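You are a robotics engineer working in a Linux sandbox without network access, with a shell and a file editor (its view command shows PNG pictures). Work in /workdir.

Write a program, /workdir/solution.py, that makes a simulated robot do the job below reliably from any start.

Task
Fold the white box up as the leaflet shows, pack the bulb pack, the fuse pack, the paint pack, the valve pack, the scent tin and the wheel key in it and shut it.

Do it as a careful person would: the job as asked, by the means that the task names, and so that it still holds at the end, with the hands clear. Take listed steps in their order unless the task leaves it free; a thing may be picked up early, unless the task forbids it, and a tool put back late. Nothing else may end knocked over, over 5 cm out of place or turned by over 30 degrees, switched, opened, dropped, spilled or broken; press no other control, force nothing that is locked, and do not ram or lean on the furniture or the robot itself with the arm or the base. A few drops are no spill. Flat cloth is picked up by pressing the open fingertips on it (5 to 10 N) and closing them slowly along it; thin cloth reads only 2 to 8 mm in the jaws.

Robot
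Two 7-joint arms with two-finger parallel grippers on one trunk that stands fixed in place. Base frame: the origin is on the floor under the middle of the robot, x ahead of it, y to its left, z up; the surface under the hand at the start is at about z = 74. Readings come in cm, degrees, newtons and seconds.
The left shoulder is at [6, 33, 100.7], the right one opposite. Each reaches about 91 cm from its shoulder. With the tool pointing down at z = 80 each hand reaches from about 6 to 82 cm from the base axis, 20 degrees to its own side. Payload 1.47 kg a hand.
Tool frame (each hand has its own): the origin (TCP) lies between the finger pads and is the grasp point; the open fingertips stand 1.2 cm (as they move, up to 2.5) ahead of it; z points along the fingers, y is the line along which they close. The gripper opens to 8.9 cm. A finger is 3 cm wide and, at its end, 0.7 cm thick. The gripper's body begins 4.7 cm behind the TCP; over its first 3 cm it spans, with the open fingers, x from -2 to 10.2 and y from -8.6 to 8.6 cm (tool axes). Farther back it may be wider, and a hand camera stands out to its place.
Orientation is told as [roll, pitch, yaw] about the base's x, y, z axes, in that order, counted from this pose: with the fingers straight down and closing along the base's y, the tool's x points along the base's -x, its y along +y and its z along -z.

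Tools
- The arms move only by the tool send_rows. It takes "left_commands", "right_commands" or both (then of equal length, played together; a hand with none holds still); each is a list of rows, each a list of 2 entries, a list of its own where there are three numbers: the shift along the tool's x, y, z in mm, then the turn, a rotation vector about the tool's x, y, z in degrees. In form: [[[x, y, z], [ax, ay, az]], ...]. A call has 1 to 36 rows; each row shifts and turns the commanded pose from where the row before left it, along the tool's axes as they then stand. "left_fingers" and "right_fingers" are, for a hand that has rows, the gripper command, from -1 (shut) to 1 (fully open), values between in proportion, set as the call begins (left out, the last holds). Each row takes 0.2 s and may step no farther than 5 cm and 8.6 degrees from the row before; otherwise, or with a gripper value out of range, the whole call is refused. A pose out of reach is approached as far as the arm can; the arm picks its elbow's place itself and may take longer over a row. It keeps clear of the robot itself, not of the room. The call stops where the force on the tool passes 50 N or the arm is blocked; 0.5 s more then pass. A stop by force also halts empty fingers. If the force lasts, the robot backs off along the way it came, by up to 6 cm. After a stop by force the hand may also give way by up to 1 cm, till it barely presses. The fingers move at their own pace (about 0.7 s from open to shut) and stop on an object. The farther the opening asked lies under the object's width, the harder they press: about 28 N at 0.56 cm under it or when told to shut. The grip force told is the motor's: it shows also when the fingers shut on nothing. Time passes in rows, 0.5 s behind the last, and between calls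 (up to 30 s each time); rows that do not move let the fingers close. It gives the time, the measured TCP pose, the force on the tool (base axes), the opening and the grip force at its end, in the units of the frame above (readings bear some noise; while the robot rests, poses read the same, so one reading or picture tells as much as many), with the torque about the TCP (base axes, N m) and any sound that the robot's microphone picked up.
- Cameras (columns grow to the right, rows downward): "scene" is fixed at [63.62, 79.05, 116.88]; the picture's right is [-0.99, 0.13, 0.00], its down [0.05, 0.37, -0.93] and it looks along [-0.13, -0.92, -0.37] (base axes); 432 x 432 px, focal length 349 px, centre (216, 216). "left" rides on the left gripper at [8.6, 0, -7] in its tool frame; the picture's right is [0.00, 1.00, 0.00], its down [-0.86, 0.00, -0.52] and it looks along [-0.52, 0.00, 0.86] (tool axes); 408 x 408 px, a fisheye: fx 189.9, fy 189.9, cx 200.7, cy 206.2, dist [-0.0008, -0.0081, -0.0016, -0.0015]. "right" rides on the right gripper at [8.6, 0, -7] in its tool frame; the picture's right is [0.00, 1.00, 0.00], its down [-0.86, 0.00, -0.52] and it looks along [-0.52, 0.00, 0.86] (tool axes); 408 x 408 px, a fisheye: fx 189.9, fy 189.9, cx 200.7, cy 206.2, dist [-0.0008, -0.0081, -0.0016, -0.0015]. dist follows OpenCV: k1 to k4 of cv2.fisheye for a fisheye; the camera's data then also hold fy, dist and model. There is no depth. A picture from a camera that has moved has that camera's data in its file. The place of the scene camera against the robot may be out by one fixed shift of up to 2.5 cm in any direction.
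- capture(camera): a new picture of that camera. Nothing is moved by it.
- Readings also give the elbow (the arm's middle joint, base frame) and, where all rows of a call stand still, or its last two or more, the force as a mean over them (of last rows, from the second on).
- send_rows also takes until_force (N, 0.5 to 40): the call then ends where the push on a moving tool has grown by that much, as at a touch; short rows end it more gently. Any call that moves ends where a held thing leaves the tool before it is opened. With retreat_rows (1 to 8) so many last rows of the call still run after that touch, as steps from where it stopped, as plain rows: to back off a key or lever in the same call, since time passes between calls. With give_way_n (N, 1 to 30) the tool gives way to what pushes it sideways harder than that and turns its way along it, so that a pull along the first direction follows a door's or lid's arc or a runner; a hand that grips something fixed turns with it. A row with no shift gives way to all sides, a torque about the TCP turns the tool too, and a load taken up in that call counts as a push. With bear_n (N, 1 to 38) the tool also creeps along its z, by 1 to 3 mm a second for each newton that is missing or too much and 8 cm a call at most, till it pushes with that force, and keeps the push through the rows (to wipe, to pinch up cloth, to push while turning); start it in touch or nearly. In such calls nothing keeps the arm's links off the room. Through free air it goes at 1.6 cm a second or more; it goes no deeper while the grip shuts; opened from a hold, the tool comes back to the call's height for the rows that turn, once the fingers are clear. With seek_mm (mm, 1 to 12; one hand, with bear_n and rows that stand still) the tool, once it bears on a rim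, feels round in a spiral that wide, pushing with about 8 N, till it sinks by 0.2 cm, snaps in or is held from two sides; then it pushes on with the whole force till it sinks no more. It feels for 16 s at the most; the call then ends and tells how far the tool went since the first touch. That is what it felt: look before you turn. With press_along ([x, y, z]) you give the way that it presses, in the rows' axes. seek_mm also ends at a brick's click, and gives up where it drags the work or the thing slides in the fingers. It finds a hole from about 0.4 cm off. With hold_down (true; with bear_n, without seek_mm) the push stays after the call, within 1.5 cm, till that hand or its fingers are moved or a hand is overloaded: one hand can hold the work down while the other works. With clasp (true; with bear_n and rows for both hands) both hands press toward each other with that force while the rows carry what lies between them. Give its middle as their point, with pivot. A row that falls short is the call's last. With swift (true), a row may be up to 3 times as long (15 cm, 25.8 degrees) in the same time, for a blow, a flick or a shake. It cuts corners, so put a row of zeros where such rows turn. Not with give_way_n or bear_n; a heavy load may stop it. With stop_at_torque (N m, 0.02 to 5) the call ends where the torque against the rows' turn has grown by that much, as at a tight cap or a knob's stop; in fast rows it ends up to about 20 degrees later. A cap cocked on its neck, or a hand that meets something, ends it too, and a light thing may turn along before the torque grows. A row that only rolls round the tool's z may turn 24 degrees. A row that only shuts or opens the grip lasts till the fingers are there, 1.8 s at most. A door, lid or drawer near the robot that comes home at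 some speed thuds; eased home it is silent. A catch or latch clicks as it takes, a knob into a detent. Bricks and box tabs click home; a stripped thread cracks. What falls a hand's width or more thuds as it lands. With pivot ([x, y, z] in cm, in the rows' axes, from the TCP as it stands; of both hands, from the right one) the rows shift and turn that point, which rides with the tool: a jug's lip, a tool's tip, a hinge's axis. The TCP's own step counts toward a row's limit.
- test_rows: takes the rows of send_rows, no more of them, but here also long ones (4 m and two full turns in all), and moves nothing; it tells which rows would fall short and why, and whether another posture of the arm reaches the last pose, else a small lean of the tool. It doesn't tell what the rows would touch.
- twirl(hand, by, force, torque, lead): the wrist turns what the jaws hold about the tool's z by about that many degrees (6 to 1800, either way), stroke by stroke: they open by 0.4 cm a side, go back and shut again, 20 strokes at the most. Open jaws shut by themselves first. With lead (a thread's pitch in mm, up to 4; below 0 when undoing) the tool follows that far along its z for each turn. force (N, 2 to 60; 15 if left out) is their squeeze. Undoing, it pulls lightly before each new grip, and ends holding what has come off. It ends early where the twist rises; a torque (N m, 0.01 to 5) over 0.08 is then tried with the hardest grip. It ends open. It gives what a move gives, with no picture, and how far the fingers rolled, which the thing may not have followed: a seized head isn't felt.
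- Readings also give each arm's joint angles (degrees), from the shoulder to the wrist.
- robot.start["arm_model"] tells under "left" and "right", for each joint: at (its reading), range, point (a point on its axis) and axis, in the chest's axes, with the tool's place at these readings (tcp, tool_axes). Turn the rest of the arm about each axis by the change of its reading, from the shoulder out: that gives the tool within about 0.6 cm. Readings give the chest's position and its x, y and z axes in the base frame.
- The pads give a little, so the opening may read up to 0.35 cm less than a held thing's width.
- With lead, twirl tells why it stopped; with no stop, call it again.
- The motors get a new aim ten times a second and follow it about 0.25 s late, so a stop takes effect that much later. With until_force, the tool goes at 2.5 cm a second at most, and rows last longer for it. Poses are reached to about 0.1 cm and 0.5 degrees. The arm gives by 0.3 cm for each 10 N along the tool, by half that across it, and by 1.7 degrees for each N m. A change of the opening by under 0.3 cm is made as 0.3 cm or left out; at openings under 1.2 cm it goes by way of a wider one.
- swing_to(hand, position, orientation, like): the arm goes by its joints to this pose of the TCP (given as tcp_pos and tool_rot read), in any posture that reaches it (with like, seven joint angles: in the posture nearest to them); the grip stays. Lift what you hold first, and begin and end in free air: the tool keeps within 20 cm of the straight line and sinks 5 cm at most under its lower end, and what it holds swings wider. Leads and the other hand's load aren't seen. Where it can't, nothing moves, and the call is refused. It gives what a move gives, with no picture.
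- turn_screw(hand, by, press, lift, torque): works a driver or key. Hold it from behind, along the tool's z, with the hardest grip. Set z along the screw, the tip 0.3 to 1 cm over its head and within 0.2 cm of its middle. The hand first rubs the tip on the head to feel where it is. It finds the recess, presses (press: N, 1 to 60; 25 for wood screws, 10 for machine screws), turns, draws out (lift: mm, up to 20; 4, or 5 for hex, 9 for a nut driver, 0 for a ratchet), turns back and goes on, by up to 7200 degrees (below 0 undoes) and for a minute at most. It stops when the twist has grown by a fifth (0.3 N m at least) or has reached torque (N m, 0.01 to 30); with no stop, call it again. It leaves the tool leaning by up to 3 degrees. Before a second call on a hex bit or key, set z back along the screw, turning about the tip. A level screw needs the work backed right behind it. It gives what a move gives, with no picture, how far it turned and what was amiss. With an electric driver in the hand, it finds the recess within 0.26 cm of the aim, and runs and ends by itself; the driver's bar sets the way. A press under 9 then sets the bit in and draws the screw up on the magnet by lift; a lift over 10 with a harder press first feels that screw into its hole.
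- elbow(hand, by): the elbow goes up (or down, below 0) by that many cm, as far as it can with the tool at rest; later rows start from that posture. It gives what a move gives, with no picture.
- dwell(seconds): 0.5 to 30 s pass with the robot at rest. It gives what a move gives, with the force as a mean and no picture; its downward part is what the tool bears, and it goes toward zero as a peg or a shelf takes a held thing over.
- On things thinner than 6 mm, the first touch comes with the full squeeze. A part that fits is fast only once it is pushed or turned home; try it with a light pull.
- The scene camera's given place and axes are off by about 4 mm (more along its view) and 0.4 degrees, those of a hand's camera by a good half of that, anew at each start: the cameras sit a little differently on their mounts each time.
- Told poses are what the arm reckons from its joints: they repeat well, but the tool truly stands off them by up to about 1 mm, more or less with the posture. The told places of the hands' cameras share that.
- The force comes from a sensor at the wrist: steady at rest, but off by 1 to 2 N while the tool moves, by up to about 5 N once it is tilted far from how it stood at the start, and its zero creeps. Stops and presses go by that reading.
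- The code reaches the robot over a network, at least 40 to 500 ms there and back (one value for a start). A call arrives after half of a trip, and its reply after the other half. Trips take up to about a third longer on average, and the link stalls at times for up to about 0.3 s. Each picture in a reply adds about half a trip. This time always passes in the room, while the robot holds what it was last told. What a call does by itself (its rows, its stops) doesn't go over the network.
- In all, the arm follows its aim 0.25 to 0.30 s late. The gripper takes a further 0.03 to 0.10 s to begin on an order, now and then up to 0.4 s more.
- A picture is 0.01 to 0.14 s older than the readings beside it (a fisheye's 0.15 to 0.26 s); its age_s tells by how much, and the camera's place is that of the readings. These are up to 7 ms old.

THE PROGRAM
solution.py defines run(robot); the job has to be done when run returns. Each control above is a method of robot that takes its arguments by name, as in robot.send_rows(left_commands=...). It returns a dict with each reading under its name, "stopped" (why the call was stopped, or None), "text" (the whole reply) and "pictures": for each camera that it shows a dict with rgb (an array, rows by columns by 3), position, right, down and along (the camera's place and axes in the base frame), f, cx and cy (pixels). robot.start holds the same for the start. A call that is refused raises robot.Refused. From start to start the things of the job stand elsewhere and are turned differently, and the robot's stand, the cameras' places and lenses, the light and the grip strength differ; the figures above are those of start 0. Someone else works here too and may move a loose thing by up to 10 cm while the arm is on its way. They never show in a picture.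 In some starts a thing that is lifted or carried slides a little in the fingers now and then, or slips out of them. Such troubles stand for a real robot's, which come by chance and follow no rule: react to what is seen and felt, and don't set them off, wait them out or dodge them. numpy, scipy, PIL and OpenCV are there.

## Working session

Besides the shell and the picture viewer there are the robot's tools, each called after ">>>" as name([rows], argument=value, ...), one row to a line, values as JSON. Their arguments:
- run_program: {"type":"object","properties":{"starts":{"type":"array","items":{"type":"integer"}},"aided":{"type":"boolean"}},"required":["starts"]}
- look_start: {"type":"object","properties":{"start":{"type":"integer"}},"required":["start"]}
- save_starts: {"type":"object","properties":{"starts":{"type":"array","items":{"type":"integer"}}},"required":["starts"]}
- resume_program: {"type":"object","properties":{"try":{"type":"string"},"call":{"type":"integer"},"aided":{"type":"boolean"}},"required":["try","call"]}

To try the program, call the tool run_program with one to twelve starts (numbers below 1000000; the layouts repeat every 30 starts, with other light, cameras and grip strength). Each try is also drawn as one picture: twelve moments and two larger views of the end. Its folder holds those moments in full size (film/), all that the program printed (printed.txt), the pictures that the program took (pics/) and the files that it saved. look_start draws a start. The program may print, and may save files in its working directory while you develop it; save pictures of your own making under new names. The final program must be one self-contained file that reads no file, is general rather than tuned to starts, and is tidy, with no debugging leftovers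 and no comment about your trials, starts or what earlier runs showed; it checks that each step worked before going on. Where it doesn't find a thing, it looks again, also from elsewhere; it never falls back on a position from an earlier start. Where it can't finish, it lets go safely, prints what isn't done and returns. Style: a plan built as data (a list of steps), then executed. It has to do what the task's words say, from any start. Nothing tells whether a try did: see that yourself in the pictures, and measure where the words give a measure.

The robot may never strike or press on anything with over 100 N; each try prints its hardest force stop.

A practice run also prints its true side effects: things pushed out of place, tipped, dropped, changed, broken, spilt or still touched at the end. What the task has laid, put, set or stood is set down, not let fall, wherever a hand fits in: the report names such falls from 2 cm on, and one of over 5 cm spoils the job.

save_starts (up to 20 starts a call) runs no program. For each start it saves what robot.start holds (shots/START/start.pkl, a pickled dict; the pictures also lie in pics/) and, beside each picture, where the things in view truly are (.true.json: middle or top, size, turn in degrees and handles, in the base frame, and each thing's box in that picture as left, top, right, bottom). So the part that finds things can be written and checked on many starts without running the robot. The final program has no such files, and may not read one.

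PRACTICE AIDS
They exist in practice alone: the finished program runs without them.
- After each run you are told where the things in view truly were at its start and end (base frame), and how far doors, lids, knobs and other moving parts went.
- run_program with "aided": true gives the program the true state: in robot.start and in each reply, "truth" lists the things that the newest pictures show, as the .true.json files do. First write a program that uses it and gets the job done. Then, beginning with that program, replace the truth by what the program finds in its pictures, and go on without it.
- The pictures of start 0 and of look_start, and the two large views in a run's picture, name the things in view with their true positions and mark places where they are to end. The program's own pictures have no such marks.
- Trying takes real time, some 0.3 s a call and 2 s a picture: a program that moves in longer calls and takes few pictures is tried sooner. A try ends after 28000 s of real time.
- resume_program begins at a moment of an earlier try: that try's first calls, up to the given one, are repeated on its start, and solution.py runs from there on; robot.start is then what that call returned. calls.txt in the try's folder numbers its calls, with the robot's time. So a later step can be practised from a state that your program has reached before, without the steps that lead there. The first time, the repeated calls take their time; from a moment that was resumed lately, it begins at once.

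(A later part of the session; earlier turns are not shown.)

```bash
cd /workdir && cat src/g_fold.py
```

```text
# ---------------------------------------------------------------- folding
# Points and tool orientations are in box axes. "Near" panels hang over the table's edge.

SLIP, FLEX = 0.13, 0.55                        # what the fingertips lose of a slide: a share, and a length


def work_place(job):
    """Where the blank is folded: one side over the table's edge, with room for a finger before the robot's stand."""
    box = job.box
    return Box(max(job.edge + 6, 37.4), -9 * box.side, 90 * box.side, box.folds)


def approach(job, hand, pose, **options):
    job.rig.go(hand, *job.rig.over(hand, pose, job.clear_height()), **options)


def hold(job, hand, a, v, rot, newtons, z=CARD):
    """Pin the card down with the shut fingertips."""
    rig, box, spot = job.rig, job.box, lowest_spot(rot)
    approach(job, hand, box.at((a, v, max(6.5, z + 2)), rot, spot), gap=0, still=1)
    zero = rig.force(hand)
    rig.go(hand, box.at((a, v, z - 0.7), rot, spot), touch=4)
    if not -0.6 < box.spot_of(rig.pose(hand), spot)[2] - z < 1.2:
        raise Trouble('the fingers did not land on the card')
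    rig.bear(hand, newtons, zero)


def align(job, attempt):
    """Slide the blank under two fingertips till one side hangs over the table's edge."""
    rig, box, goal = job.rig, job.box, work_place(job)
    spots = {box.fore: (0, -3), box.rear: (0, 21)}
    for hand, spot in spots.items():
        hold(job, hand, *spot, tool(), 12)
    shift, swivel = goal.centre - box.centre, wrap(goal.lid - box.lid)
    shares = np.linspace(0, 1 + SLIP, 3 + int(norm(shift) + abs(swivel) / 2.5))[1:]
    ways = {hand: [] for hand in spots}
    for hand, share in product(spots, shares):
        (point, rot), turned = rig.aim[hand], spin(Z * swivel * share)
        slide = box.centre + shift * share + turned @ (point - box.centre) - point
        ways[hand].append((point + slide * (1 + FLEX / (norm(slide) + 0.15)), turned @ rot))
    job.box = box.moved(*shift[:2], swivel)
    rig.move(ways, still=2)
    rig.lift_off(*spots)


def aligned(job, attempt):
    off = job.box.world([(0, -15, 0), (0, 31, 0)]) - work_place(job).centre
    return np.abs(off[:, 0]).max() < 0.65 + 0.1 * attempt and abs(job.box.centre[1] - work_place(job).centre[1]) < 2.5


def start_far_panel(job, attempt, name, clamp, lifter, v, width, reach, top):
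    """Clamp a far panel and tip the rest of the blank up from its near edge, which opens the crease."""
    rig, box = job.rig, job.box
    clamp, lifter = getattr(box, clamp), getattr(box, lifter)
    rot, hinge = tool(0, 180, 30), PANELS[name].hinge[0]

    def at(a, z):
        return box.at((a, v[1], z), rot, CAMERA_EDGE)

    def carrying(angle):
        return at(hinge - (hinge + reach) * cos(angle) + 1.25, HALF + (hinge + reach) * sin(angle) - 2.17)

    approach(job, lifter, box.at((-reach - 3, v[1], 14), tool(), TIP), gap=0)
    hold(job, clamp, hinge + width - 1.7, v[0], tool(), 18)
    way_in = [at(-reach - 3, 10), at(-reach - 2.6, 3), at(-reach + 0.6, -2.6)]
    rig.go(lifter, *way_in, carrying(-1), step=2)
    rig.go(lifter, *map(carrying, np.linspace(2, top, 12)), step=2, still=20)
    rig.go(lifter, *map(carrying, np.linspace(top - 4, -1, 11)), *way_in[::-1], step=3)
    rig.go(clamp, raised(rig.pose(clamp), 0.1), raised(rig.pose(clamp), 1.6), step=0.3)
    job.box = box.moved(folds={name: 0.4 * top})
    job.marks.add(name + ' started')


def swing(hinge, out, width, angle, inset, slope):
    """Where the fingertip is when a finger of this slope carries a panel's edge an inset from its tip."""
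    def way(t):
        return out * cos(t) + Z * sin(t)

    return vec(*hinge, HALF) + width * way(angle) + HALF * way(angle - 90) - inset * way(max(angle, slope))


def overfold(job, hand, rot, spot, path, start, top, limit, seconds):
    """Carry a panel along a path of angles far past square, hold it there and let it spring back."""
    rig, box = job.rig, job.box
    zero, angle = rig.force(hand), 125
    rig.go(hand, *(box.at(path(t), rot, spot) for t in np.linspace(start, angle, 21)))
    while angle < top + 15 and norm(rig.force(hand) - zero) < limit:
        tip = box.spot_of(rig.pose(hand), spot)
        reached = min(range(90, 180), key=lambda t: norm(path(t) - tip))
        if reached >= top - 2:
            break
        angle += min(8, top - reached + 1)
        rig.go(hand, box.at(path(angle), rot, spot))
    rig.wait(seconds)
    rig.go(hand, *(box.at(path(t), rot, spot) for t in np.linspace(angle - 10, 55, 8)),
           box.at(path(35) + Z * 9, rot, spot))


def fold_far_panel(job, attempt, name, holder, pin, v, width, top, limit, seconds):
    """Push a started far panel up by its edge and over."""
    rig, box = job.rig, job.box
    holder, hand = (box.rear, box.fore) if holder == 'rear' else (box.fore, box.rear)
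    hinge, rot = PANELS[name].hinge[0], tool(0, -90 if hand == box.fore else 90, 10)

    def path(angle):
        return swing((hinge, v), X, width, angle, 1.25, 90) - X * 0.45 * np.clip((70 - angle) / 40, 0, 1)

    approach(job, hand, box.at((hinge + width + 1.2, v, 12), rot, BACK_EDGE), gap=0)
    hold(job, holder, *pin)
    job.marks.discard(name + ' started')
    rig.go(hand, *(box.at((hinge + width + a, v, 0.4), rot, BACK_EDGE) for a in (1.2, -0.55)))
    overfold(job, hand, rot, BACK_EDGE, path, 20, top + 4 * attempt, limit, min(30, seconds + 8 * attempt))
    rig.lift_off(holder)


def fold_near_panel(job, attempt, name, pin, v, width, top, limit, seconds):
    """Lift an overhanging panel from below and push it over."""
    rig, box = job.rig, job.box
    hinge, rot = PANELS[name].hinge[0], tool(0, 180, 30)

    def path(angle):
        return swing((hinge, v), -X, width, angle, np.interp(angle, (20, 50), (1.9, 1.25)), 60)

    approach(job, box.rear, box.at((hinge - width - 2.2, v, 10), rot, CAMERA_EDGE), gap=0)
    hold(job, box.fore, *pin)
    rig.go(box.rear, *(box.at((hinge - width - a, v, z), rot, CAMERA_EDGE) for a, z in ((2.2, 3), (0, -2))))
    overfold(job, box.rear, rot, CAMERA_EDGE, path, -5, top + 4 * attempt, limit, min(30, seconds + 8 * attempt))
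    rig.lift_off(box.fore)


def fold_ears(job, attempt, which, least, top, seconds):
    """Sweep the ears at the front or the back into the box."""
    rig, box = job.rig, job.box
    way = 1 if which == 'back' else -1
    hand, holder = (box.rear, box.fore)[::way]
    rot = tool(0, 90 * way, 12)
    hold(job, holder, 0, -2 * way, tool(0, -90 * way, 20), 25)
    for end, sign in ENDS.items():
        if box.folds[f'{end} {which} ear'] >= least:
            continue

        def behind(angle, rise=0):
            along, back = vec(-sign * sin(angle), way * cos(angle), 0), vec(sign * cos(angle), way * sin(angle), 0)
            point = vec(sign * 10.45, way * EAR, 2 + rise) + 3.6 * along + back * (np.abs(back) @ (1.48, 0.7, 0) + HALF)
            return box.at(point - X * sign * np.interp(angle, (0, 40, 90, 130), (0, 0.6, 0.6, 0)), rot, TIP)

        approach(job, hand, behind(-40, 7), gap=0)
        rig.go(hand, behind(-40), *map(behind, np.linspace(-30, top, 18)))
        rig.wait(seconds * 3 ** min(attempt, 1))
        rig.go(hand, *map(behind, np.linspace(top - 15, 0.4 * top, 6)), behind(0.4 * top, 8))
    rig.lift_off(holder)


def lift_by_corner(job, hinge, width, top, middle, seconds):
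    """Lift a front panel by its overhanging corner, slide along it toward the middle and push it over."""
    rig, box, rot = job.rig, job.box, tool(0, -90, 35)

    def carrying(angle, a):
        return box.at(swing((a, hinge), -Y, width, angle, np.interp(angle, (20, 55), (1.6, 1.2)), 55), rot, REAR_FACE)

    rig.go(box.fore, box.at((-9.4, -21.2, 8), rot, REAR_FACE), box.at((-9.4, -19.8, -1.8), rot, REAR_FACE))
    rig.go(box.fore, *(carrying(t, np.interp(t, (36, 75), (-9.4, middle))) for t in np.linspace(-6, top, 24)), step=1.5)
    rig.wait(seconds)
    rig.go(box.fore, *(carrying(t, middle) for t in np.linspace(top - 10, 0.4 * top, 6)),
           box.at((middle, hinge - width - 3, 8), rot, REAR_FACE))


def crease_wall_top(job, attempt):
    box = job.box
    approach(job, box.fore, box.at((-9.4, -22, 12), tool(0, -90, 35), TIP), gap=0)
    hold(job, box.rear, 1, -10.8, tool(0, 90, 45), 30)
    lift_by_corner(job, -13.1, 5.05, 112 + 10 * attempt, -6, 8)
    job.rig.lift_off(box.rear)


def raise_front_wall(job, attempt):
    box = job.box
    approach(job, box.fore, box.at((-9.4, -22, 12), tool(0, -90, 35), TIP), gap=0)
    hold(job, box.rear, -1, 2, tool(-20, 90, 35), 30)
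    lift_by_corner(job, FRONT, 4.95, 88, -1, 5 + 8 * attempt)
    job.rig.lift_off(box.rear)


# The open jaws roll the front wall over: the inner fingertip's v and z, and the outer one's z.
ROLL = ((-4.9, 7.4, 3.8), (-4.35, 6.15, 3.7), (-4.3, 5.1, 3.5), (-4.4, 4.15, 3.2), (-4.7, 3.35, 3.0),
        (-5.05, 2.5, 2.5), (-5.3, 1.55, 1.55), (-5.8, 1.1, 1.1))


def roll_front_wall(job, attempt):
    """Roll the inner wall down over the ears between the jaws."""
    rig, box, hand = job.rig, job.box, job.box.fore

    def jaws(inner, outer):
        span = vec(*inner) - vec(*outer)
        gap = norm(span)
        return box.at((3, *outer), tool(0, -90, bearing(span)), (0, gap / 2, tip_ahead(gap))), gap

    pose, gap = jaws((-12.6, 7.4), (-16, 3.8))
    approach(job, hand, pose, gap=gap)
    hold(job, box.rear, -1, 2, tool(-20, 90, 35), 30)
    zero = rig.force(hand)
    for v, z, outer in ROLL:
        pose, gap = jaws((v, z), (-8.45, outer))
        if not rig.go(hand, pose, gap=gap, step=1, angle=4, still=1):
            rig.go(hand, pose, step=1, angle=4, still=1)
        if (rig.force(hand) - zero)[2] > 22:
            raise Trouble('the front wall jams')
    rig.lift_off(box.rear, by=3)
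    pinch_front_wall(job)


def pinch_front_wall(job):
    """Shut the jaws on the double wall, rocking it outward so that its tabs don't stick on the base."""
    rig, box, hand = job.rig, job.box, job.box.fore
    rig.go(hand, raised(rig.pose(hand), 0.1), gap=0, still=8)
    upright = rig.aim[hand]
    for lean in (6, 9, 12, 12, 15, 15):
        if rig.gap(hand) < 1.05:
            break
        spot = (0, rig.gap(hand) / 2, REACH)
        rig.go(hand, box.at(box.spot_of(upright, spot), tool(0, -90, lean), spot), angle=3, still=3)
        rig.go(hand, upright, angle=3, still=2)
    rig.go(hand, gap=5, still=4)
    rig.lift_off(hand, box.rear, by=7)


def lock_front_wall(job, attempt):
    """Press the double wall down till its tabs click into the base."""
    rig, box, hand = job.rig, job.box, job.box.fore

    def on_top(z):
        return box.at((1, -7.9 + 0.15 * (5.3 - z), z), tool(), TIP)

    approach(job, hand, on_top(6.5), gap=0, still=2)
    zero = rig.force(hand)
    for z in np.arange(5.3, 2.8, -0.3):
        rig.go(hand, on_top(z), step=0.3, still=1)
        if rig.heard('click'):
            job.marks.add('clicked')
        if (rig.force(hand) - zero)[2] > 30:
            job.marks.add('locked')
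            break
    rig.lift_off(hand)


def fold_flap(job, attempt):
    """Crease the flap only part way: its spring against the front wall is what keeps the lid shut."""
    rig, box, hand, rot = job.rig, job.box, job.box.rear, tool(0, 90, 35)
    top, rim = 112 + 12 * attempt, FLAP + TUCK

    def at(a, v, z):
        return box.at((a, v, z), rot, FORE_FACE)

    def carrying(angle, a):
        return at(*swing((a, FLAP), Y, TUCK, angle, np.interp(angle, (20, 55), (1.6, 1.1)), 55))

    approach(job, hand, at(-8.4, rim + 3, 10), gap=0)
    hold(job, box.fore, 0.5, 21, tool(0, -80, 25), 28)
    rig.go(hand, at(-8.4, rim + 1.6, -1.8))
    rig.go(hand, *(carrying(t, -8.4) for t in np.linspace(-6, 66, 12)), step=1.5, still=8)
    rig.go(hand, carrying(45, -8.4), carrying(20, -8.4), at(-8.4, rim + 1.5, 1), at(0.5, rim + 1.5, 1),
           at(0.5, rim + 1, 0.4))
    rig.go(hand, *(carrying(t, 0.5) for t in np.linspace(24, top, 20)), step=1.5)
    rig.wait(2)
    rig.go(hand, *(carrying(t, 0.5) for t in np.linspace(top - 12, 45, 6)), at(0, FLAP + 6, 8))
    rig.lift_off(box.fore)


def start_back_wall(job, attempt):
    """Lift the lid by its overhanging edge, so that a finger can get under it afterwards."""
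    rig, box, hand, rot = job.rig, job.box, job.box.rear, tool(0, 180, 38)
    top, radius = 54 + 5 * attempt, 7.0

    def at(a, v, z):
        return box.at((a, v, z), rot, CAMERA_EDGE)

    def carrying(angle):
        edge = swing((-9.85, BACK), Y, radius, angle, 0, 0)
        return at(*(edge + Y * 0.6 * sin(angle) + 2.2 * rot[:, 2]))

    approach(job, hand, at(-15, 22, 12), gap=0)
    hold(job, box.fore, -1, 3, tool(0, -90, 25), 28)
    rig.go(hand, at(-13, BACK + radius, 4), at(-11.5, BACK + radius, -2.4), carrying(-4))
    rig.go(hand, *map(carrying, np.linspace(0, top, 18)), step=1)
    rig.wait(5)
    rig.go(hand, *map(carrying, np.linspace(top - 8, 15, 5)), at(-14, BACK + radius, 2), at(-17, 20, 18))
    rig.lift_off(box.fore)


def under_lid(box, angle, rot, spot, inset):
    """The pose in which a finger carries the flat back wall and lid at this angle."""
    return box.at(swing((0, BACK), Y, FLAP - BACK, angle, inset, np.degrees(np.arcsin(-rot[2, 2]))), rot, spot)


def raise_back_wall(job, attempt):
    rig, box, hand, rot = job.rig, job.box, job.box.rear, tool(0, 90, 58)
    start = np.clip(box.folds['back wall'] - 8, 10, 30)

    def carrying(angle):
        return under_lid(box, angle, rot, FORE_FACE, 2.5)

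    approach(job, hand, box.at((0, 34, 8), rot, FORE_FACE), gap=0)
    hold(job, box.fore, -1, 3, tool(0, -90, 25), 28)
    rig.go(hand, carrying(start))
    rig.go(hand, *map(carrying, np.linspace(start, 96, 24)), step=1.5)
    rig.wait(10)
    rig.go(hand, *map(carrying, np.linspace(88, 32, 7)), box.at((0, 32, 14), rot, FORE_FACE))
    rig.lift_off(box.fore)


def pull_onto_table(job, attempt):
    """Take the box by its front wall and slide it wholly onto the table."""
    rig, box, hand = job.rig, job.box, job.box.fore
    goal = work_place(job).moved(dx=5.5)
    approach(job, hand, box.at((0, -EAR, 9), tool(), TIP), gap=4)
    if not rig.go(hand, box.at((0, -EAR, 2.2), tool(), TIP), touch=5):
        raise Trouble('the fingers did not pass the front wall')
    rig.go(hand, gap=0.5, still=5)
    job.box = goal
    rig.go(hand, goal.at((0, -EAR, 2.2), tool(), TIP), step=1, angle=3)
    rig.go(hand, gap=4, still=3)
    rig.lift_off(hand)


def on_the_table(job, attempt):
    goal = work_place(job).moved(dx=5.5)
    return norm(job.box.centre - goal.centre) < 1.5 and abs(wrap(job.box.lid - goal.lid)) < 5


def on_lid(rise, distance, above=HALF):
    """A point on the lid's outer face while the back wall stands and the lid is open by this angle."""
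    return vec(0, BACK - distance * cos(rise) + above * sin(rise), 4.96 + distance * sin(rise) + above * cos(rise))


def shut_lid(job, attempt):
    """One finger brings the lid down while the other backs the back wall; the other hand tucks the flap in."""
    rig, box = job.rig, job.box
    rear, fore, gap = box.rear, box.fore, 6.8
    inner, outer = (0, gap / 2, tip_ahead(gap)), (0, gap / 2 + 0.52, tip_ahead(gap))

    def raising(angle):
        return under_lid(box, angle, tool(0, 90, 50), outer, np.interp(angle, (60, 90), (2.5, 5)))

    def tipping(rise):
        distance, lean = (np.interp(rise, (45, 90), span) for span in ((7.5, 10.3), (40, 50)))
        return box.at(on_lid(rise, distance), tool(0, 90, lean), outer if rise > lean else inner)

    def closing(rise, back=8.36):
        point = on_lid(rise, 6)
        return box.at(point, tool(0, 90, np.degrees(np.arccos(min(1, (back - point[1]) / gap)))), inner)

    def tucking(angle):
        point = on_lid(20, FLAP - LID, 0) + vec(0, -TUCK * cos(angle - 20) - HALF, -TUCK * sin(angle - 20) - 1)
        return box.at(point, tool(-90), BACK_EDGE)

    start = box.folds['back wall'] - 9
    approach(job, rear, box.at((0, 32, 16), tool(0, 90, 50), outer), gap=gap)
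    rig.go(rear, raising(start))
    hold(job, fore, 0, -7.85, tool(0, -90, 48), 15, z=5.1)
    rig.go(rear, *map(raising, np.linspace(start + 6, 90, 10)), step=2)
    rig.go(rear, *map(tipping, np.linspace(85, 40, 12)), step=1.2)
    rig.go(rear, *map(closing, np.linspace(35, 20, 5)), step=1, angle=4, still=2)
    point, rot = rig.pose(fore)
    out = -box.axes[:, 1]
    rig.go(fore, (point + Z * 0.1, rot), (point + Z * 0.5, rot), step=0.2)
    rig.go(fore, (point + Z * 0.8 + out * 3, rot), (point + Z * 3 + out * 8, rot),
           box.at((0, -14, 9), tool(-90), BACK_EDGE), tucking(box.folds['flap'] - 12))
    rig.go(fore, *map(tucking, np.linspace(box.folds['flap'], 102, 6)), step=0.4, still=2)
    rig.go(rear, *map(closing, (17, 14, 12, 9)), step=0.3, angle=2, still=2)
    point, rot = rig.pose(fore)
    rig.go(fore, (point + out * 4, rot), (point + Z * 6 + out * 8, rot))
    zero = rig.force(rear)
    for rise in (4, 0, -3, -5, -7):
        rig.go(rear, closing(rise, 8.5), step=0.4, angle=2, still=1)
        if (rig.force(rear) - zero)[2] > 12:
            break
    rig.wait(5)
    rig.lift_off(rear)
```

```bash
cd /workdir && cat src/h_pack.py src/i_plan.py && cat build.py dev_tail.py
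```

```text
# ---------------------------------------------------------------- carrying the things

CARRY, OVER_WALL = 4.3, 6.8                    # heights of a carried thing's underside
# Each thing's place in the box (a, v), and how its length is turned from v. The jaws close along a.
PLACES = {'bulb pack': (5.5, -2.7, 0), 'fuse pack': (-1.2, 4.2, 90), 'paint pack': (-6.65, -1.6, 0),
          'valve pack': (-1.0, -2.3, 0), 'scent tin': (5.4, 3.7, 0), 'wheel key': (-6.65, 4.9, 0)}
Grip = namedtuple('Grip', 'hand camera lean spot width opening cost')      # spot: the thing's foot, in tool axes


def slack(hand, pose):
    """How much farther the arm could stretch."""
    point, along = pose[0], pose[1][:, 2]
    back = shoulder(hand) - point + 24.7 * along
    return 64.9 - norm(back - 7.6 * unit(back - (back @ along) * along))


def within_reach(hand, pose):
    """The pose, leant toward the shoulder as far as it takes to reach it."""
    axis = heading(bearing(shoulder(hand) - pose[0]) + 90)
    poses = [(pose[0], spin(axis * lean) @ pose[1]) for lean in range(0, 40, 3)]
    return next((leant for leant in poses if slack(hand, leant) > 1.5), poses[-1])


def holding(grip, foot, camera=None):
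    """The hand's pose when the gripped thing stands on this point."""
    camera = grip.camera if camera is None else camera
    rot = tool(camera, camera + 180, grip.lean)
    return foot - rot @ grip.spot, rot


def best_grip(job, thing, turns):
    """The most upright grip that the arm reaches and the neighbours leave room for, or None."""
    hand = 'left' if thing.foot[1] > 0 else 'right'
    out = bearing(thing.foot - shoulder(hand))
    others = [solid(other) for other in job.things.values() if other.name != thing.name]
    others += [corners for corners in job.box.corners() if corners[:, 2].max() > TABLE + 1]
    grips = []
    for angle, lean in product(range(0, 180, 15) if KINDS[thing.name].round else turns, range(0, 46, 5)):
        camera, width = out + wrap(thing.yaw + angle - out, 180), thing.size[0 if angle == 90 else 1]
        rot = tool(camera, camera + 180, lean)
        pads = Z * (np.clip(thing.size[2] - 1.5, 0.6, 1.2) + 1.48 * sin(lean) + 0.8 * cos(lean))
        spot, opening = vec(0, 0, tip_ahead(width) - 0.8) - pads @ rot, min(width + 2.4, 8.88)
        fingers = [thing.foot + heading(camera) * x + heading(camera + 90) * y * (opening / 2 + 1.2)
                   for x in (-1.5, 0, 1.5) for y in (-1, 1)]
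        room = min([distance_to(other, finger) for other in others for finger in fingers] + [1.5])
        grip = Grip(hand, camera, lean, spot, width, opening, lean + 20 * (1.5 - room) + abs(camera - out) / 15)
        if width < 7.5 and slack(hand, holding(grip, thing.foot)) > 1.5:
            grips.append(grip)
    return min(grips, key=lambda grip: grip.cost, default=None)


def pick_up(job, name, turns):
    """Look at a thing from close by, grip it and lift it a little."""
    rig = job.rig
    for aside in (0, 5, -5, 0):
        thing = job.things[name]
        grip = best_grip(job, thing, turns)
        if grip is None:
            raise Trouble(f'the {name} is out of reach')
        idle = next(hand for hand in SIGN if hand != grip.hand)
        view = camera_pose(thing.foot + Z * 20 + heading(grip.camera + 90) * aside, holding(grip, thing.foot)[1])
        rig.go(idle, *rig.over(idle, (vec(42, 42 * SIGN[idle], TABLE + 27), tool()), job.clear_height()))
        approach(job, grip.hand, within_reach(grip.hand, view), gap=grip.opening, still=2)
        seen = job.note_things([rig.shot(grip.hand)], [name]).get(name)
        if seen and norm(seen.foot - thing.foot) < 2.5 and seen.size == thing.size:
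            break
    else:
        del job.things[name]
        raise Trouble(f'the {name} is not where it was')
    hand, grip = grip.hand, best_grip(job, seen, turns)
    if grip is None or grip.hand != hand:
        raise Trouble(f'the {name} needs another grip')
    rig.go(hand, holding(grip, seen.foot + Z * (seen.size[2] + 1)), gap=grip.opening)
    if not rig.go(hand, holding(grip, seen.foot), touch=4):
        raise Trouble(f'the fingers met something at the {name}')
    rig.go(hand, gap=grip.width - 0.45, still=5)
    if rig.reading[hand + '_grip_force'] < 3 or rig.gap(hand) > grip.width + 0.9:
        rig.go(hand, gap=grip.opening, still=3)
        raise Trouble(f'the {name} is not in the grip')
    job.held, rig.trail[hand] = hand, [rig.aim[hand]]
    carry(job, holding(grip, job.things.pop(name).foot + Z * CARRY))
    return grip, seen


def carry(job, *way):
    hand = job.held
    if not job.rig.go(hand, *(within_reach(hand, pose) for pose in way), step=3) \
            or job.rig.reading[hand + '_grip_force'] < 1.5:
        job.held, job.rig.trail[hand] = None, []
        raise Trouble('a thing slipped out of the fingers')


def let_go(job):
    rig, hand = job.rig, job.held
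    rig.go(hand, gap=rig.gap(hand) + 1.0, still=3)
    job.held = None
    rig.lift_off(hand, by=9)


def set_down(job, pose):
    """Lower the held thing till it stands, and let go of it."""
    rig, hand = job.rig, job.held
    if rig.go(hand, raised(pose, 1.2), touch=3):
        rig.go(hand, raised(pose, -0.6), step=0.25, touch=2.5)
    if rig.pose(hand)[0][2] - pose[0][2] > 1.5 and rig.reading[hand + '_grip_force'] > 1.5:
        raise Trouble('the place for a thing is not free')
    let_go(job)


def work_zone(job):
    """Outlines of the room that the blank sweeps on its way to the edge, and that the folding takes."""
    box, goal = job.box, work_place(job)
    shift, swivel = goal.centre - box.centre, wrap(goal.lid - box.lid)
    swept = [corners for t in (0, 0.5, 1) for corners in box.moved(*shift[:2] * t, swivel * t).corners()]
    return [np.vstack(swept), goal.world([(a, v, 0) for a in (-15, 18) for v in (-27, 41)])]


def in_the_way(job):
    zone = work_zone(job)
    return [name for name, thing in job.things.items()
            if min(distance_to(outline, point) for outline in zone for point in solid(thing)) < 1.2]


def free_place(job, thing, hand):
    """A bare place in easy reach, near the thing and clear of the work and of the other things."""
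    def room(free):
        return cv2.distanceTransform(np.uint8(free), cv2.DIST_L2, 5) * CELL - np.hypot(*thing.size[:2]) / 2

    def outside(outlines):
        free = np.ones(MAP.shape[:2], np.uint8)
        for points in outlines:
            cv2.fillPoly(free, [cv2.convexHull(np.int32(np.round(cells(points))))], 0)
        return free

    stretch = np.linalg.norm((MAP - shoulder(hand))[..., :2], axis=-1)
    margin = np.min([room(job.bare | (outside([solid(thing)]) == 0)) - 2, room(outside(work_zone(job))) - 2.5,
                     room(outside(map(solid, job.things.values()))) - 4, 66 - stretch, stretch - 25,
                     MAP[..., 1] * SIGN[hand] - 12, np.zeros_like(stretch)], 0)
    return MAP.reshape(-1, 3)[np.argmax(20 * margin - np.linalg.norm(MAP - thing.foot, axis=-1))]


def move_aside(job, name):
    grip, thing = pick_up(job, name, (0, 90))
    foot = free_place(job, thing, grip.hand)
    camera = bearing(foot - shoulder(grip.hand))
    outline = np.vstack(job.box.corners())
    crosses = any(distance_to(outline, point) < 5 for point in np.linspace(thing.foot, foot, 12))
    height = Z * max(CARRY, crosses * (job.box.top() + 1.5))
    carry(job, holding(grip, thing.foot + height), holding(grip, foot + height, camera))
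    set_down(job, holding(grip, foot, camera))
    job.things[name] = thing._replace(foot=foot, yaw=thing.yaw + camera - grip.camera)


def make_room(job, attempt):
    for name in in_the_way(job):
        move_aside(job, name)


def room_made(job, attempt):
    return surveyed(job) and not in_the_way(job)


def pack(job, attempt, name):
    """Carry a thing low to the box, round the raised lid if need be, and set it in its place."""
    a, v, angle = PLACES[name]
    grip = best_grip(job, job.things[name], (angle,))
    if grip is None or grip.lean > 0 or grip.cost > 32:
        move_aside(job, name)
    grip, thing = pick_up(job, name, (angle,))
    box = job.box
    origin, camera = box.local(thing.foot), box.lid + 180
    if origin[1] > -15:
        way = [((17, origin[1].clip(3, 33), CARRY), 0), ((17, 3, CARRY), 0), ((17, 3, OVER_WALL), camera)]
    else:
        way = [((origin[0].clip(-5, 12), -15, height), camera) for height in (CARRY, OVER_WALL)]
    carry(job, *(holding(grip, box.world(point), turned) for point, turned in way + [((a, v, OVER_WALL), camera)]))
    set_down(job, holding(grip, box.world((a, v, CARD)), camera))
    job.packed[name] = thing._replace(foot=box.world((a, v, CARD)), yaw=thing.yaw + camera - grip.camera)


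def take_stock(job, chains=()):
    """Measure the box, and see which things lie in it and where the others are."""
    shots = look(job, chains)
    if not surveyed(job):
        survey(job)


# ---------------------------------------------------------------- the plan

Step = namedtuple('Step', 'what act observe done needs', defaults=[None])
TRIES = 4


def folding(what, act, folds, needs=None, **settings):
    """A step that is done when the cameras see each named fold at its angle or more."""
    chains = [{'wall top': ('front wall', 'wall top'), 'front wall': ('front wall', 'wall top'),
               'lid': ('back wall', 'lid')}.get(name, (name,)) for name in folds]
    return Step(what, partial(act, **settings), partial(look, chains=list(dict.fromkeys(chains))),
                lambda job, attempt: all(job.box.folds[name] >= least for name, least in folds.items()), needs)


def packing(name):
    return Step(f'pack the {name}', partial(pack, name=name), take_stock, lambda job, attempt: name in job.packed, FIND)


def marked(mark):
    return lambda job, attempt: mark in job.marks


def restock(job):
    if not surveyed(job):
        survey(job)


def starting(name, **settings):
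    """A step that opens a far crease a little. That is too little to be seen; the fold that follows shows it."""
    return Step(f'start the {name}', partial(start_far_panel, name=name, **settings), look,
                lambda job, attempt: name + ' started' in job.marks or job.box.folds[name] > 55, ALIGN)


def look_at_front(job):
    """The front wall stays upright only when the inner wall is wedged behind it."""
    job.box = job.box.moved(folds={'inner wall': 0})
    shots = look(job, [('front wall', 'wall top')])
    if job.box.folds['front wall'] > 80:
        job.box = fit_box(shots, job.box.moved(folds=ROLLED), reaches=(4, 2, 2))


FIND = Step('find the box and the things', survey, lambda job: None, surveyed)
ALIGN = Step("lay the blank along the table's edge", align, look, aligned)
START_SIDE = starting('far side', clamp='fore', lifter='rear', v=(-1, 3), width=WALL, reach=14.95, top=50)
START_WING = starting('far wing', clamp='rear', lifter='fore', v=(22, 20), width=TUCK, reach=13.6, top=54)
START_BACK = folding('start the back wall', start_back_wall, {'back wall': 13}, ALIGN)
PLAN = [
    FIND,
    Step('make room for the folding', make_room, restock, room_made),
    Step('true up the cameras', calibrate, lambda job: None, marked('calibrated'), ALIGN),
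    folding('fold the far side up', fold_far_panel, {'far side': 70}, START_SIDE, name='far side', holder='rear',
            pin=(-1, 1, tool(60, 120, 20), 25), v=0, width=WALL, top=140, limit=10, seconds=20),
    folding('fold the near side up', fold_near_panel, {'near side': 70}, ALIGN, name='near side',
            pin=(2, -1, tool(0, -70, 20), 25), v=2, width=WALL, top=140, limit=10, seconds=20),
    folding('turn the back ears in', fold_ears, {'far back ear': 70, 'near back ear': 70},
            which='back', least=70, top=145, seconds=5),
    folding('turn the front ears in', fold_ears, {'far front ear': 62, 'near front ear': 62},
            which='front', least=62, top=140, seconds=2),
    folding('crease the top of the front wall', crease_wall_top, {'wall top': 42}, ALIGN),
    folding('raise the front wall', raise_front_wall, {'front wall': 35}, ALIGN),
    Step('roll the front wall over the ears', roll_front_wall, look_at_front,
         lambda job, attempt: job.box.folds['inner wall'] > 80),
    Step('lock the front wall', lock_front_wall, look, marked('locked')),
    folding('fold the far wing in', fold_far_panel, {'far wing': 84}, START_WING, name='far wing', holder='fore',
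            pin=(-1, 21, tool(-60, -120, 20), 28), v=21.5, width=TUCK, top=153, limit=16, seconds=12),
    folding('fold the near wing in', fold_near_panel, {'near wing': 84}, ALIGN, name='near wing',
            pin=(1, 21, tool(0, -80, 25), 28), v=23, width=TUCK, top=153, limit=16, seconds=12),
    folding('fold the flap in', fold_flap, {'flap': 40}, ALIGN),
    folding('raise the back wall', raise_back_wall, {'back wall': 34}, START_BACK),
    Step('pull the box onto the table', pull_onto_table, look, on_the_table),
    *map(packing, KINDS),
    folding('shut the lid', shut_lid, {'lid': 84}),
]


def recover(job):
    """After a mishap: put back what is held and bring both hands clear."""
    rig = job.rig
    if job.held:
        origin, *way = rig.trail[job.held]
        carry(job, *way[::-1])
        set_down(job, origin)
    for hand in sorted(SIGN, key=lambda hand: rig.force(hand)[2]):
        rig.back_out(hand)


def carry_out(job, step):
    """Do a step till it is seen to be done. Returns whether it is."""
    for attempt in range(TRIES):
        if step.done(job, attempt):
            return True
        if step.needs and not carry_out(job, step.needs):
            return False
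        for stage in (partial(step.act, job, attempt), partial(step.observe, job)):
            try:
                stage()
            except Trouble as trouble:
                print(f'While trying to {step.what}: {trouble}.')
                with suppress(Trouble):
                    recover(job)
    return step.done(job, TRIES)


def run(robot):
    job = Job(robot)
    with suppress(Trouble):
        job.rig.unwind()
    for number, step in enumerate(PLAN):
        if not carry_out(job, step):
            print('Not done:', '; '.join(dict.fromkeys(later.what for later in PLAN[number:])) + '.')
            return
    print('The box is folded, packed and shut.')
"""python build.py [final | stop=N | run=DIR step=N]"""
import sys,glob,pickle,base64
A=dict(a.split('=') if '=' in a else (a,1) for a in sys.argv[1:])
s=''.join(open(f).read() for f in sorted(glob.glob('/workdir/src/*.py')))
if 'final' not in A:
    R=None
    if 'run' in A:
        d=glob.glob('/workdir/runs/'+A['run']+'*')[0]; st=pickle.load(open(d+'/dev.pkl','rb'))['states'][int(A['step'])]
        R=base64.b64encode(pickle.dumps(st)).decode(); print('resume',d.split('/')[-1],'call',st['call'])
    s+=open('/workdir/dev_tail.py').read()+f"\nRESUME={R!r}\nSTOP={A.get('stop')}\n"
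    if 'extra' in A: s+=open(A['extra']).read()
open('/workdir/solution.py','w').write(s); exec(s,{'__name__':'x'})


# ======================= DEV =======================
import pickle, base64, time as _time
np.set_printoptions(precision=2, suppress=True, linewidth=200)
SH = {'base': 'B', 'front wall': 'FW', 'wall top': 'WT', 'inner wall': 'IW', 'back wall': 'BW', 'lid': 'LID', 'flap': 'FL', 'far side': 'fS', 'near side': 'nS', 'far front ear': 'fFE', 'near front ear': 'nFE', 'far back ear': 'fBE', 'near back ear': 'nBE', 'far wing': 'fW', 'near wing': 'nW'}
class Spy:
    def __init__(s, robot):
        s.r, s.n, s.start, s.Refused = robot, 0, robot.start, robot.Refused
        s.T, s.fresh, s.log, s.t, s.looks = {}, {}, [], 0, []
        s.eat(robot.start)
    def eat(s, r):
        for t in r.get('truth', []): s.T[t['name']] = t; s.fresh[t['name']] = s.n
        s.t = r.get('t', s.t)
    def __getattr__(s, name):
        def call(**kw):
            r = getattr(s.r, name)(**kw); s.n += 1; s.eat(r)
            msg = ' / '.join(l for l in r['text'].split('\n') if not l.startswith(('t:', 'left_', 'right_', 'chest', 'stops so far', 'left joints allow', 'right joints allow', 'picture')))
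            if name != 'capture':
                s.log.append(f"{s.n} t={s.t:.0f} " + ' | '.join(f"{h[0]}{'*' if h + '_commands' in kw else ''} p{r[h+'_tcp_pos']} F{r[h+'_contact_force']} g{r[h+'_finger_gap']}/{r[h+'_grip_force']}" for h in SIGN) + ' ' + msg[:250] + ' ## ' + name + ' '.join(f" {h[0]}J{[round(q) for q in r[h + '_joint angles']]} E{[round(q) for q in r[h + '_elbow']]}" for h in SIGN))
                if msg and not ('until_force' in kw and ('as much as was asked' in msg or 'no touch' in msg) and ' / ' not in msg): s.note('  !! %d %s' % (s.n, msg[:200]))
            else: s.log.append(f"{s.n} capture {kw}"); s.caps.append(s.n)
            return r
        return call
    def note(s, text): s.log.append(text); s.notes.append(text)
    notes = []; caps = []
def true_folds(spy, box):
    out = {}
    for n in NAMES[1:]:
        k = n.replace('far', 'right' if box.side > 0 else 'left').replace('near', 'left' if box.side > 0 else 'right').replace('wing', 'lid wing').replace('flap', 'lid flap')
        if 'white box ' + k in spy.T and spy.fresh['white box ' + k] >= spy.caps[-2]: out[n] = spy.T['white box ' + k]['now']
    return out
_last = {}
def changed(n, seen, true):
    old = _last.get(n, (0, 0)); new = (seen, old[1] if true is None else true)
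    if abs(new[0] - old[0]) > 3 or abs(new[1] - old[1]) > 3: _last[n] = new; return True
def report(job, spy):
    b = job.box
    if b is None: return ''
    t = true_folds(spy, b); s = ''
    if 'white box' in spy.T:
        w = spy.T['white box']; e = b.centre[:2] - w['centre'][:2]; s = 'ERR%s %.1f tilt%s ' % (e, wrap(b.lid - 90 - w['yaw']), w['tilt']) if norm(e) > 0.25 or w['tilt'] else ''
    return '(%.1f %.1f %.1f) ' % (b.centre[0] - job.edge, b.centre[1], b.lid) + s + ' '.join(f"{SH[n]}={b.folds[n]:.0f}" + (f"/{t[n]:.0f}" if n in t else '') for n in NAMES[1:] if (b.folds[n] > 3 or abs(t.get(n, 0)) > 3) and changed(n, b.folds[n], t.get(n)))
_look, _play = look, box_views
def box_views(job, camera=0, spread=0):
    shots = _play(job, camera, spread); job.last_shots = shots; job.last_caps = job.rig.robot.caps[-2:]; return shots
def run(robot):
    spy = Spy(robot); job = Job(spy); first = 0; states = {}; job.last_shots = []
    if RESUME:
        st = pickle.loads(base64.b64decode(RESUME)); first = st['step']
        job.edge, job.marks, job.rig.mounts, job.bare = st['edge'], st['marks'], st['mounts'], np.unpackbits(st['bare'])[:job.bare.size].reshape(job.bare.shape) > 0
        job.box = Box(*st['box']); job.things = {t[0]: Thing(*t) for t in st['things']}; job.packed = {t[0]: Thing(*t) for t in st['packed']}
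    else: job.rig.unwind()
    def wrapped(step, number):
        def act(job, attempt):
            if number not in states and job.box:
                states[number] = dict(step=number, call=spy.n, edge=job.edge, marks=set(job.marks), mounts=dict(job.rig.mounts), bare=np.packbits(job.bare), box=(*job.box.centre[:2], job.box.lid, dict(job.box.folds)), things=[tuple(t) for t in job.things.values()], packed=[tuple(t) for t in job.packed.values()])
            spy.log.append(f'--- {number} {step.what} #{attempt}')
            try: step.act(job, attempt)
            except Trouble as e: spy.note(f'  TROUBLE at {spy.n}: {e}'); raise
        def observe(job):
            before = job.box; job.last_shots = []
            try: step.observe(job)
            except Trouble as e: spy.note(f'  TROUBLE (look) at {spy.n}: {e}'); raise
            finally:
                if job.last_shots and before: spy.looks.append(dict(step=number, what=step.what, caps=job.last_caps, packed=[tuple(t) for t in job.packed.values()], call=spy.n, before=(*before.centre[:2], before.lid, dict(before.folds)), after=(*job.box.centre[:2], job.box.lid, dict(job.box.folds)), truth=true_folds(spy, job.box), T=dict(spy.T), mounts=dict(job.rig.mounts), edge=job.edge, hands=[s.hand for s in job.last_shots]))
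                ag = ' ag%.2f ' % agreement(job.last_shots, job.box) if job.last_shots else ' '
                spy.note(f'[{number} c{spy.n} t{spy.t:.0f}] {step.what[:20]}{ag}' + report(job, spy) + ('' if not job.packed else ' in:' + ','.join(n[0] for n in job.packed)))
        return step._replace(act=act, observe=observe, needs=step.needs and wrapped(step.needs, number))
    result = 'ALL DONE'
    import builtins; out = builtins.print; globals()['print'] = lambda *a: None
    try:
        for number, step in list(enumerate(PLAN))[first:STOP]:
            if not carry_out(job, wrapped(step, number)): result = f'FAILED at {number} {step.what}'; break
    except Exception:
        import traceback; result = traceback.format_exc()
    open('notes.txt', 'w').write('\n'.join(spy.notes + [result]) + '\n'); open('log.txt', 'w').write('\n'.join(spy.log) + '\n')
    pickle.dump(dict(states=states, looks=spy.looks), open('dev.pkl', 'wb'))
    out(result, 't=%.0f' % spy.t, 'troubles', sum('TROUBLE' in n for n in spy.notes))
```

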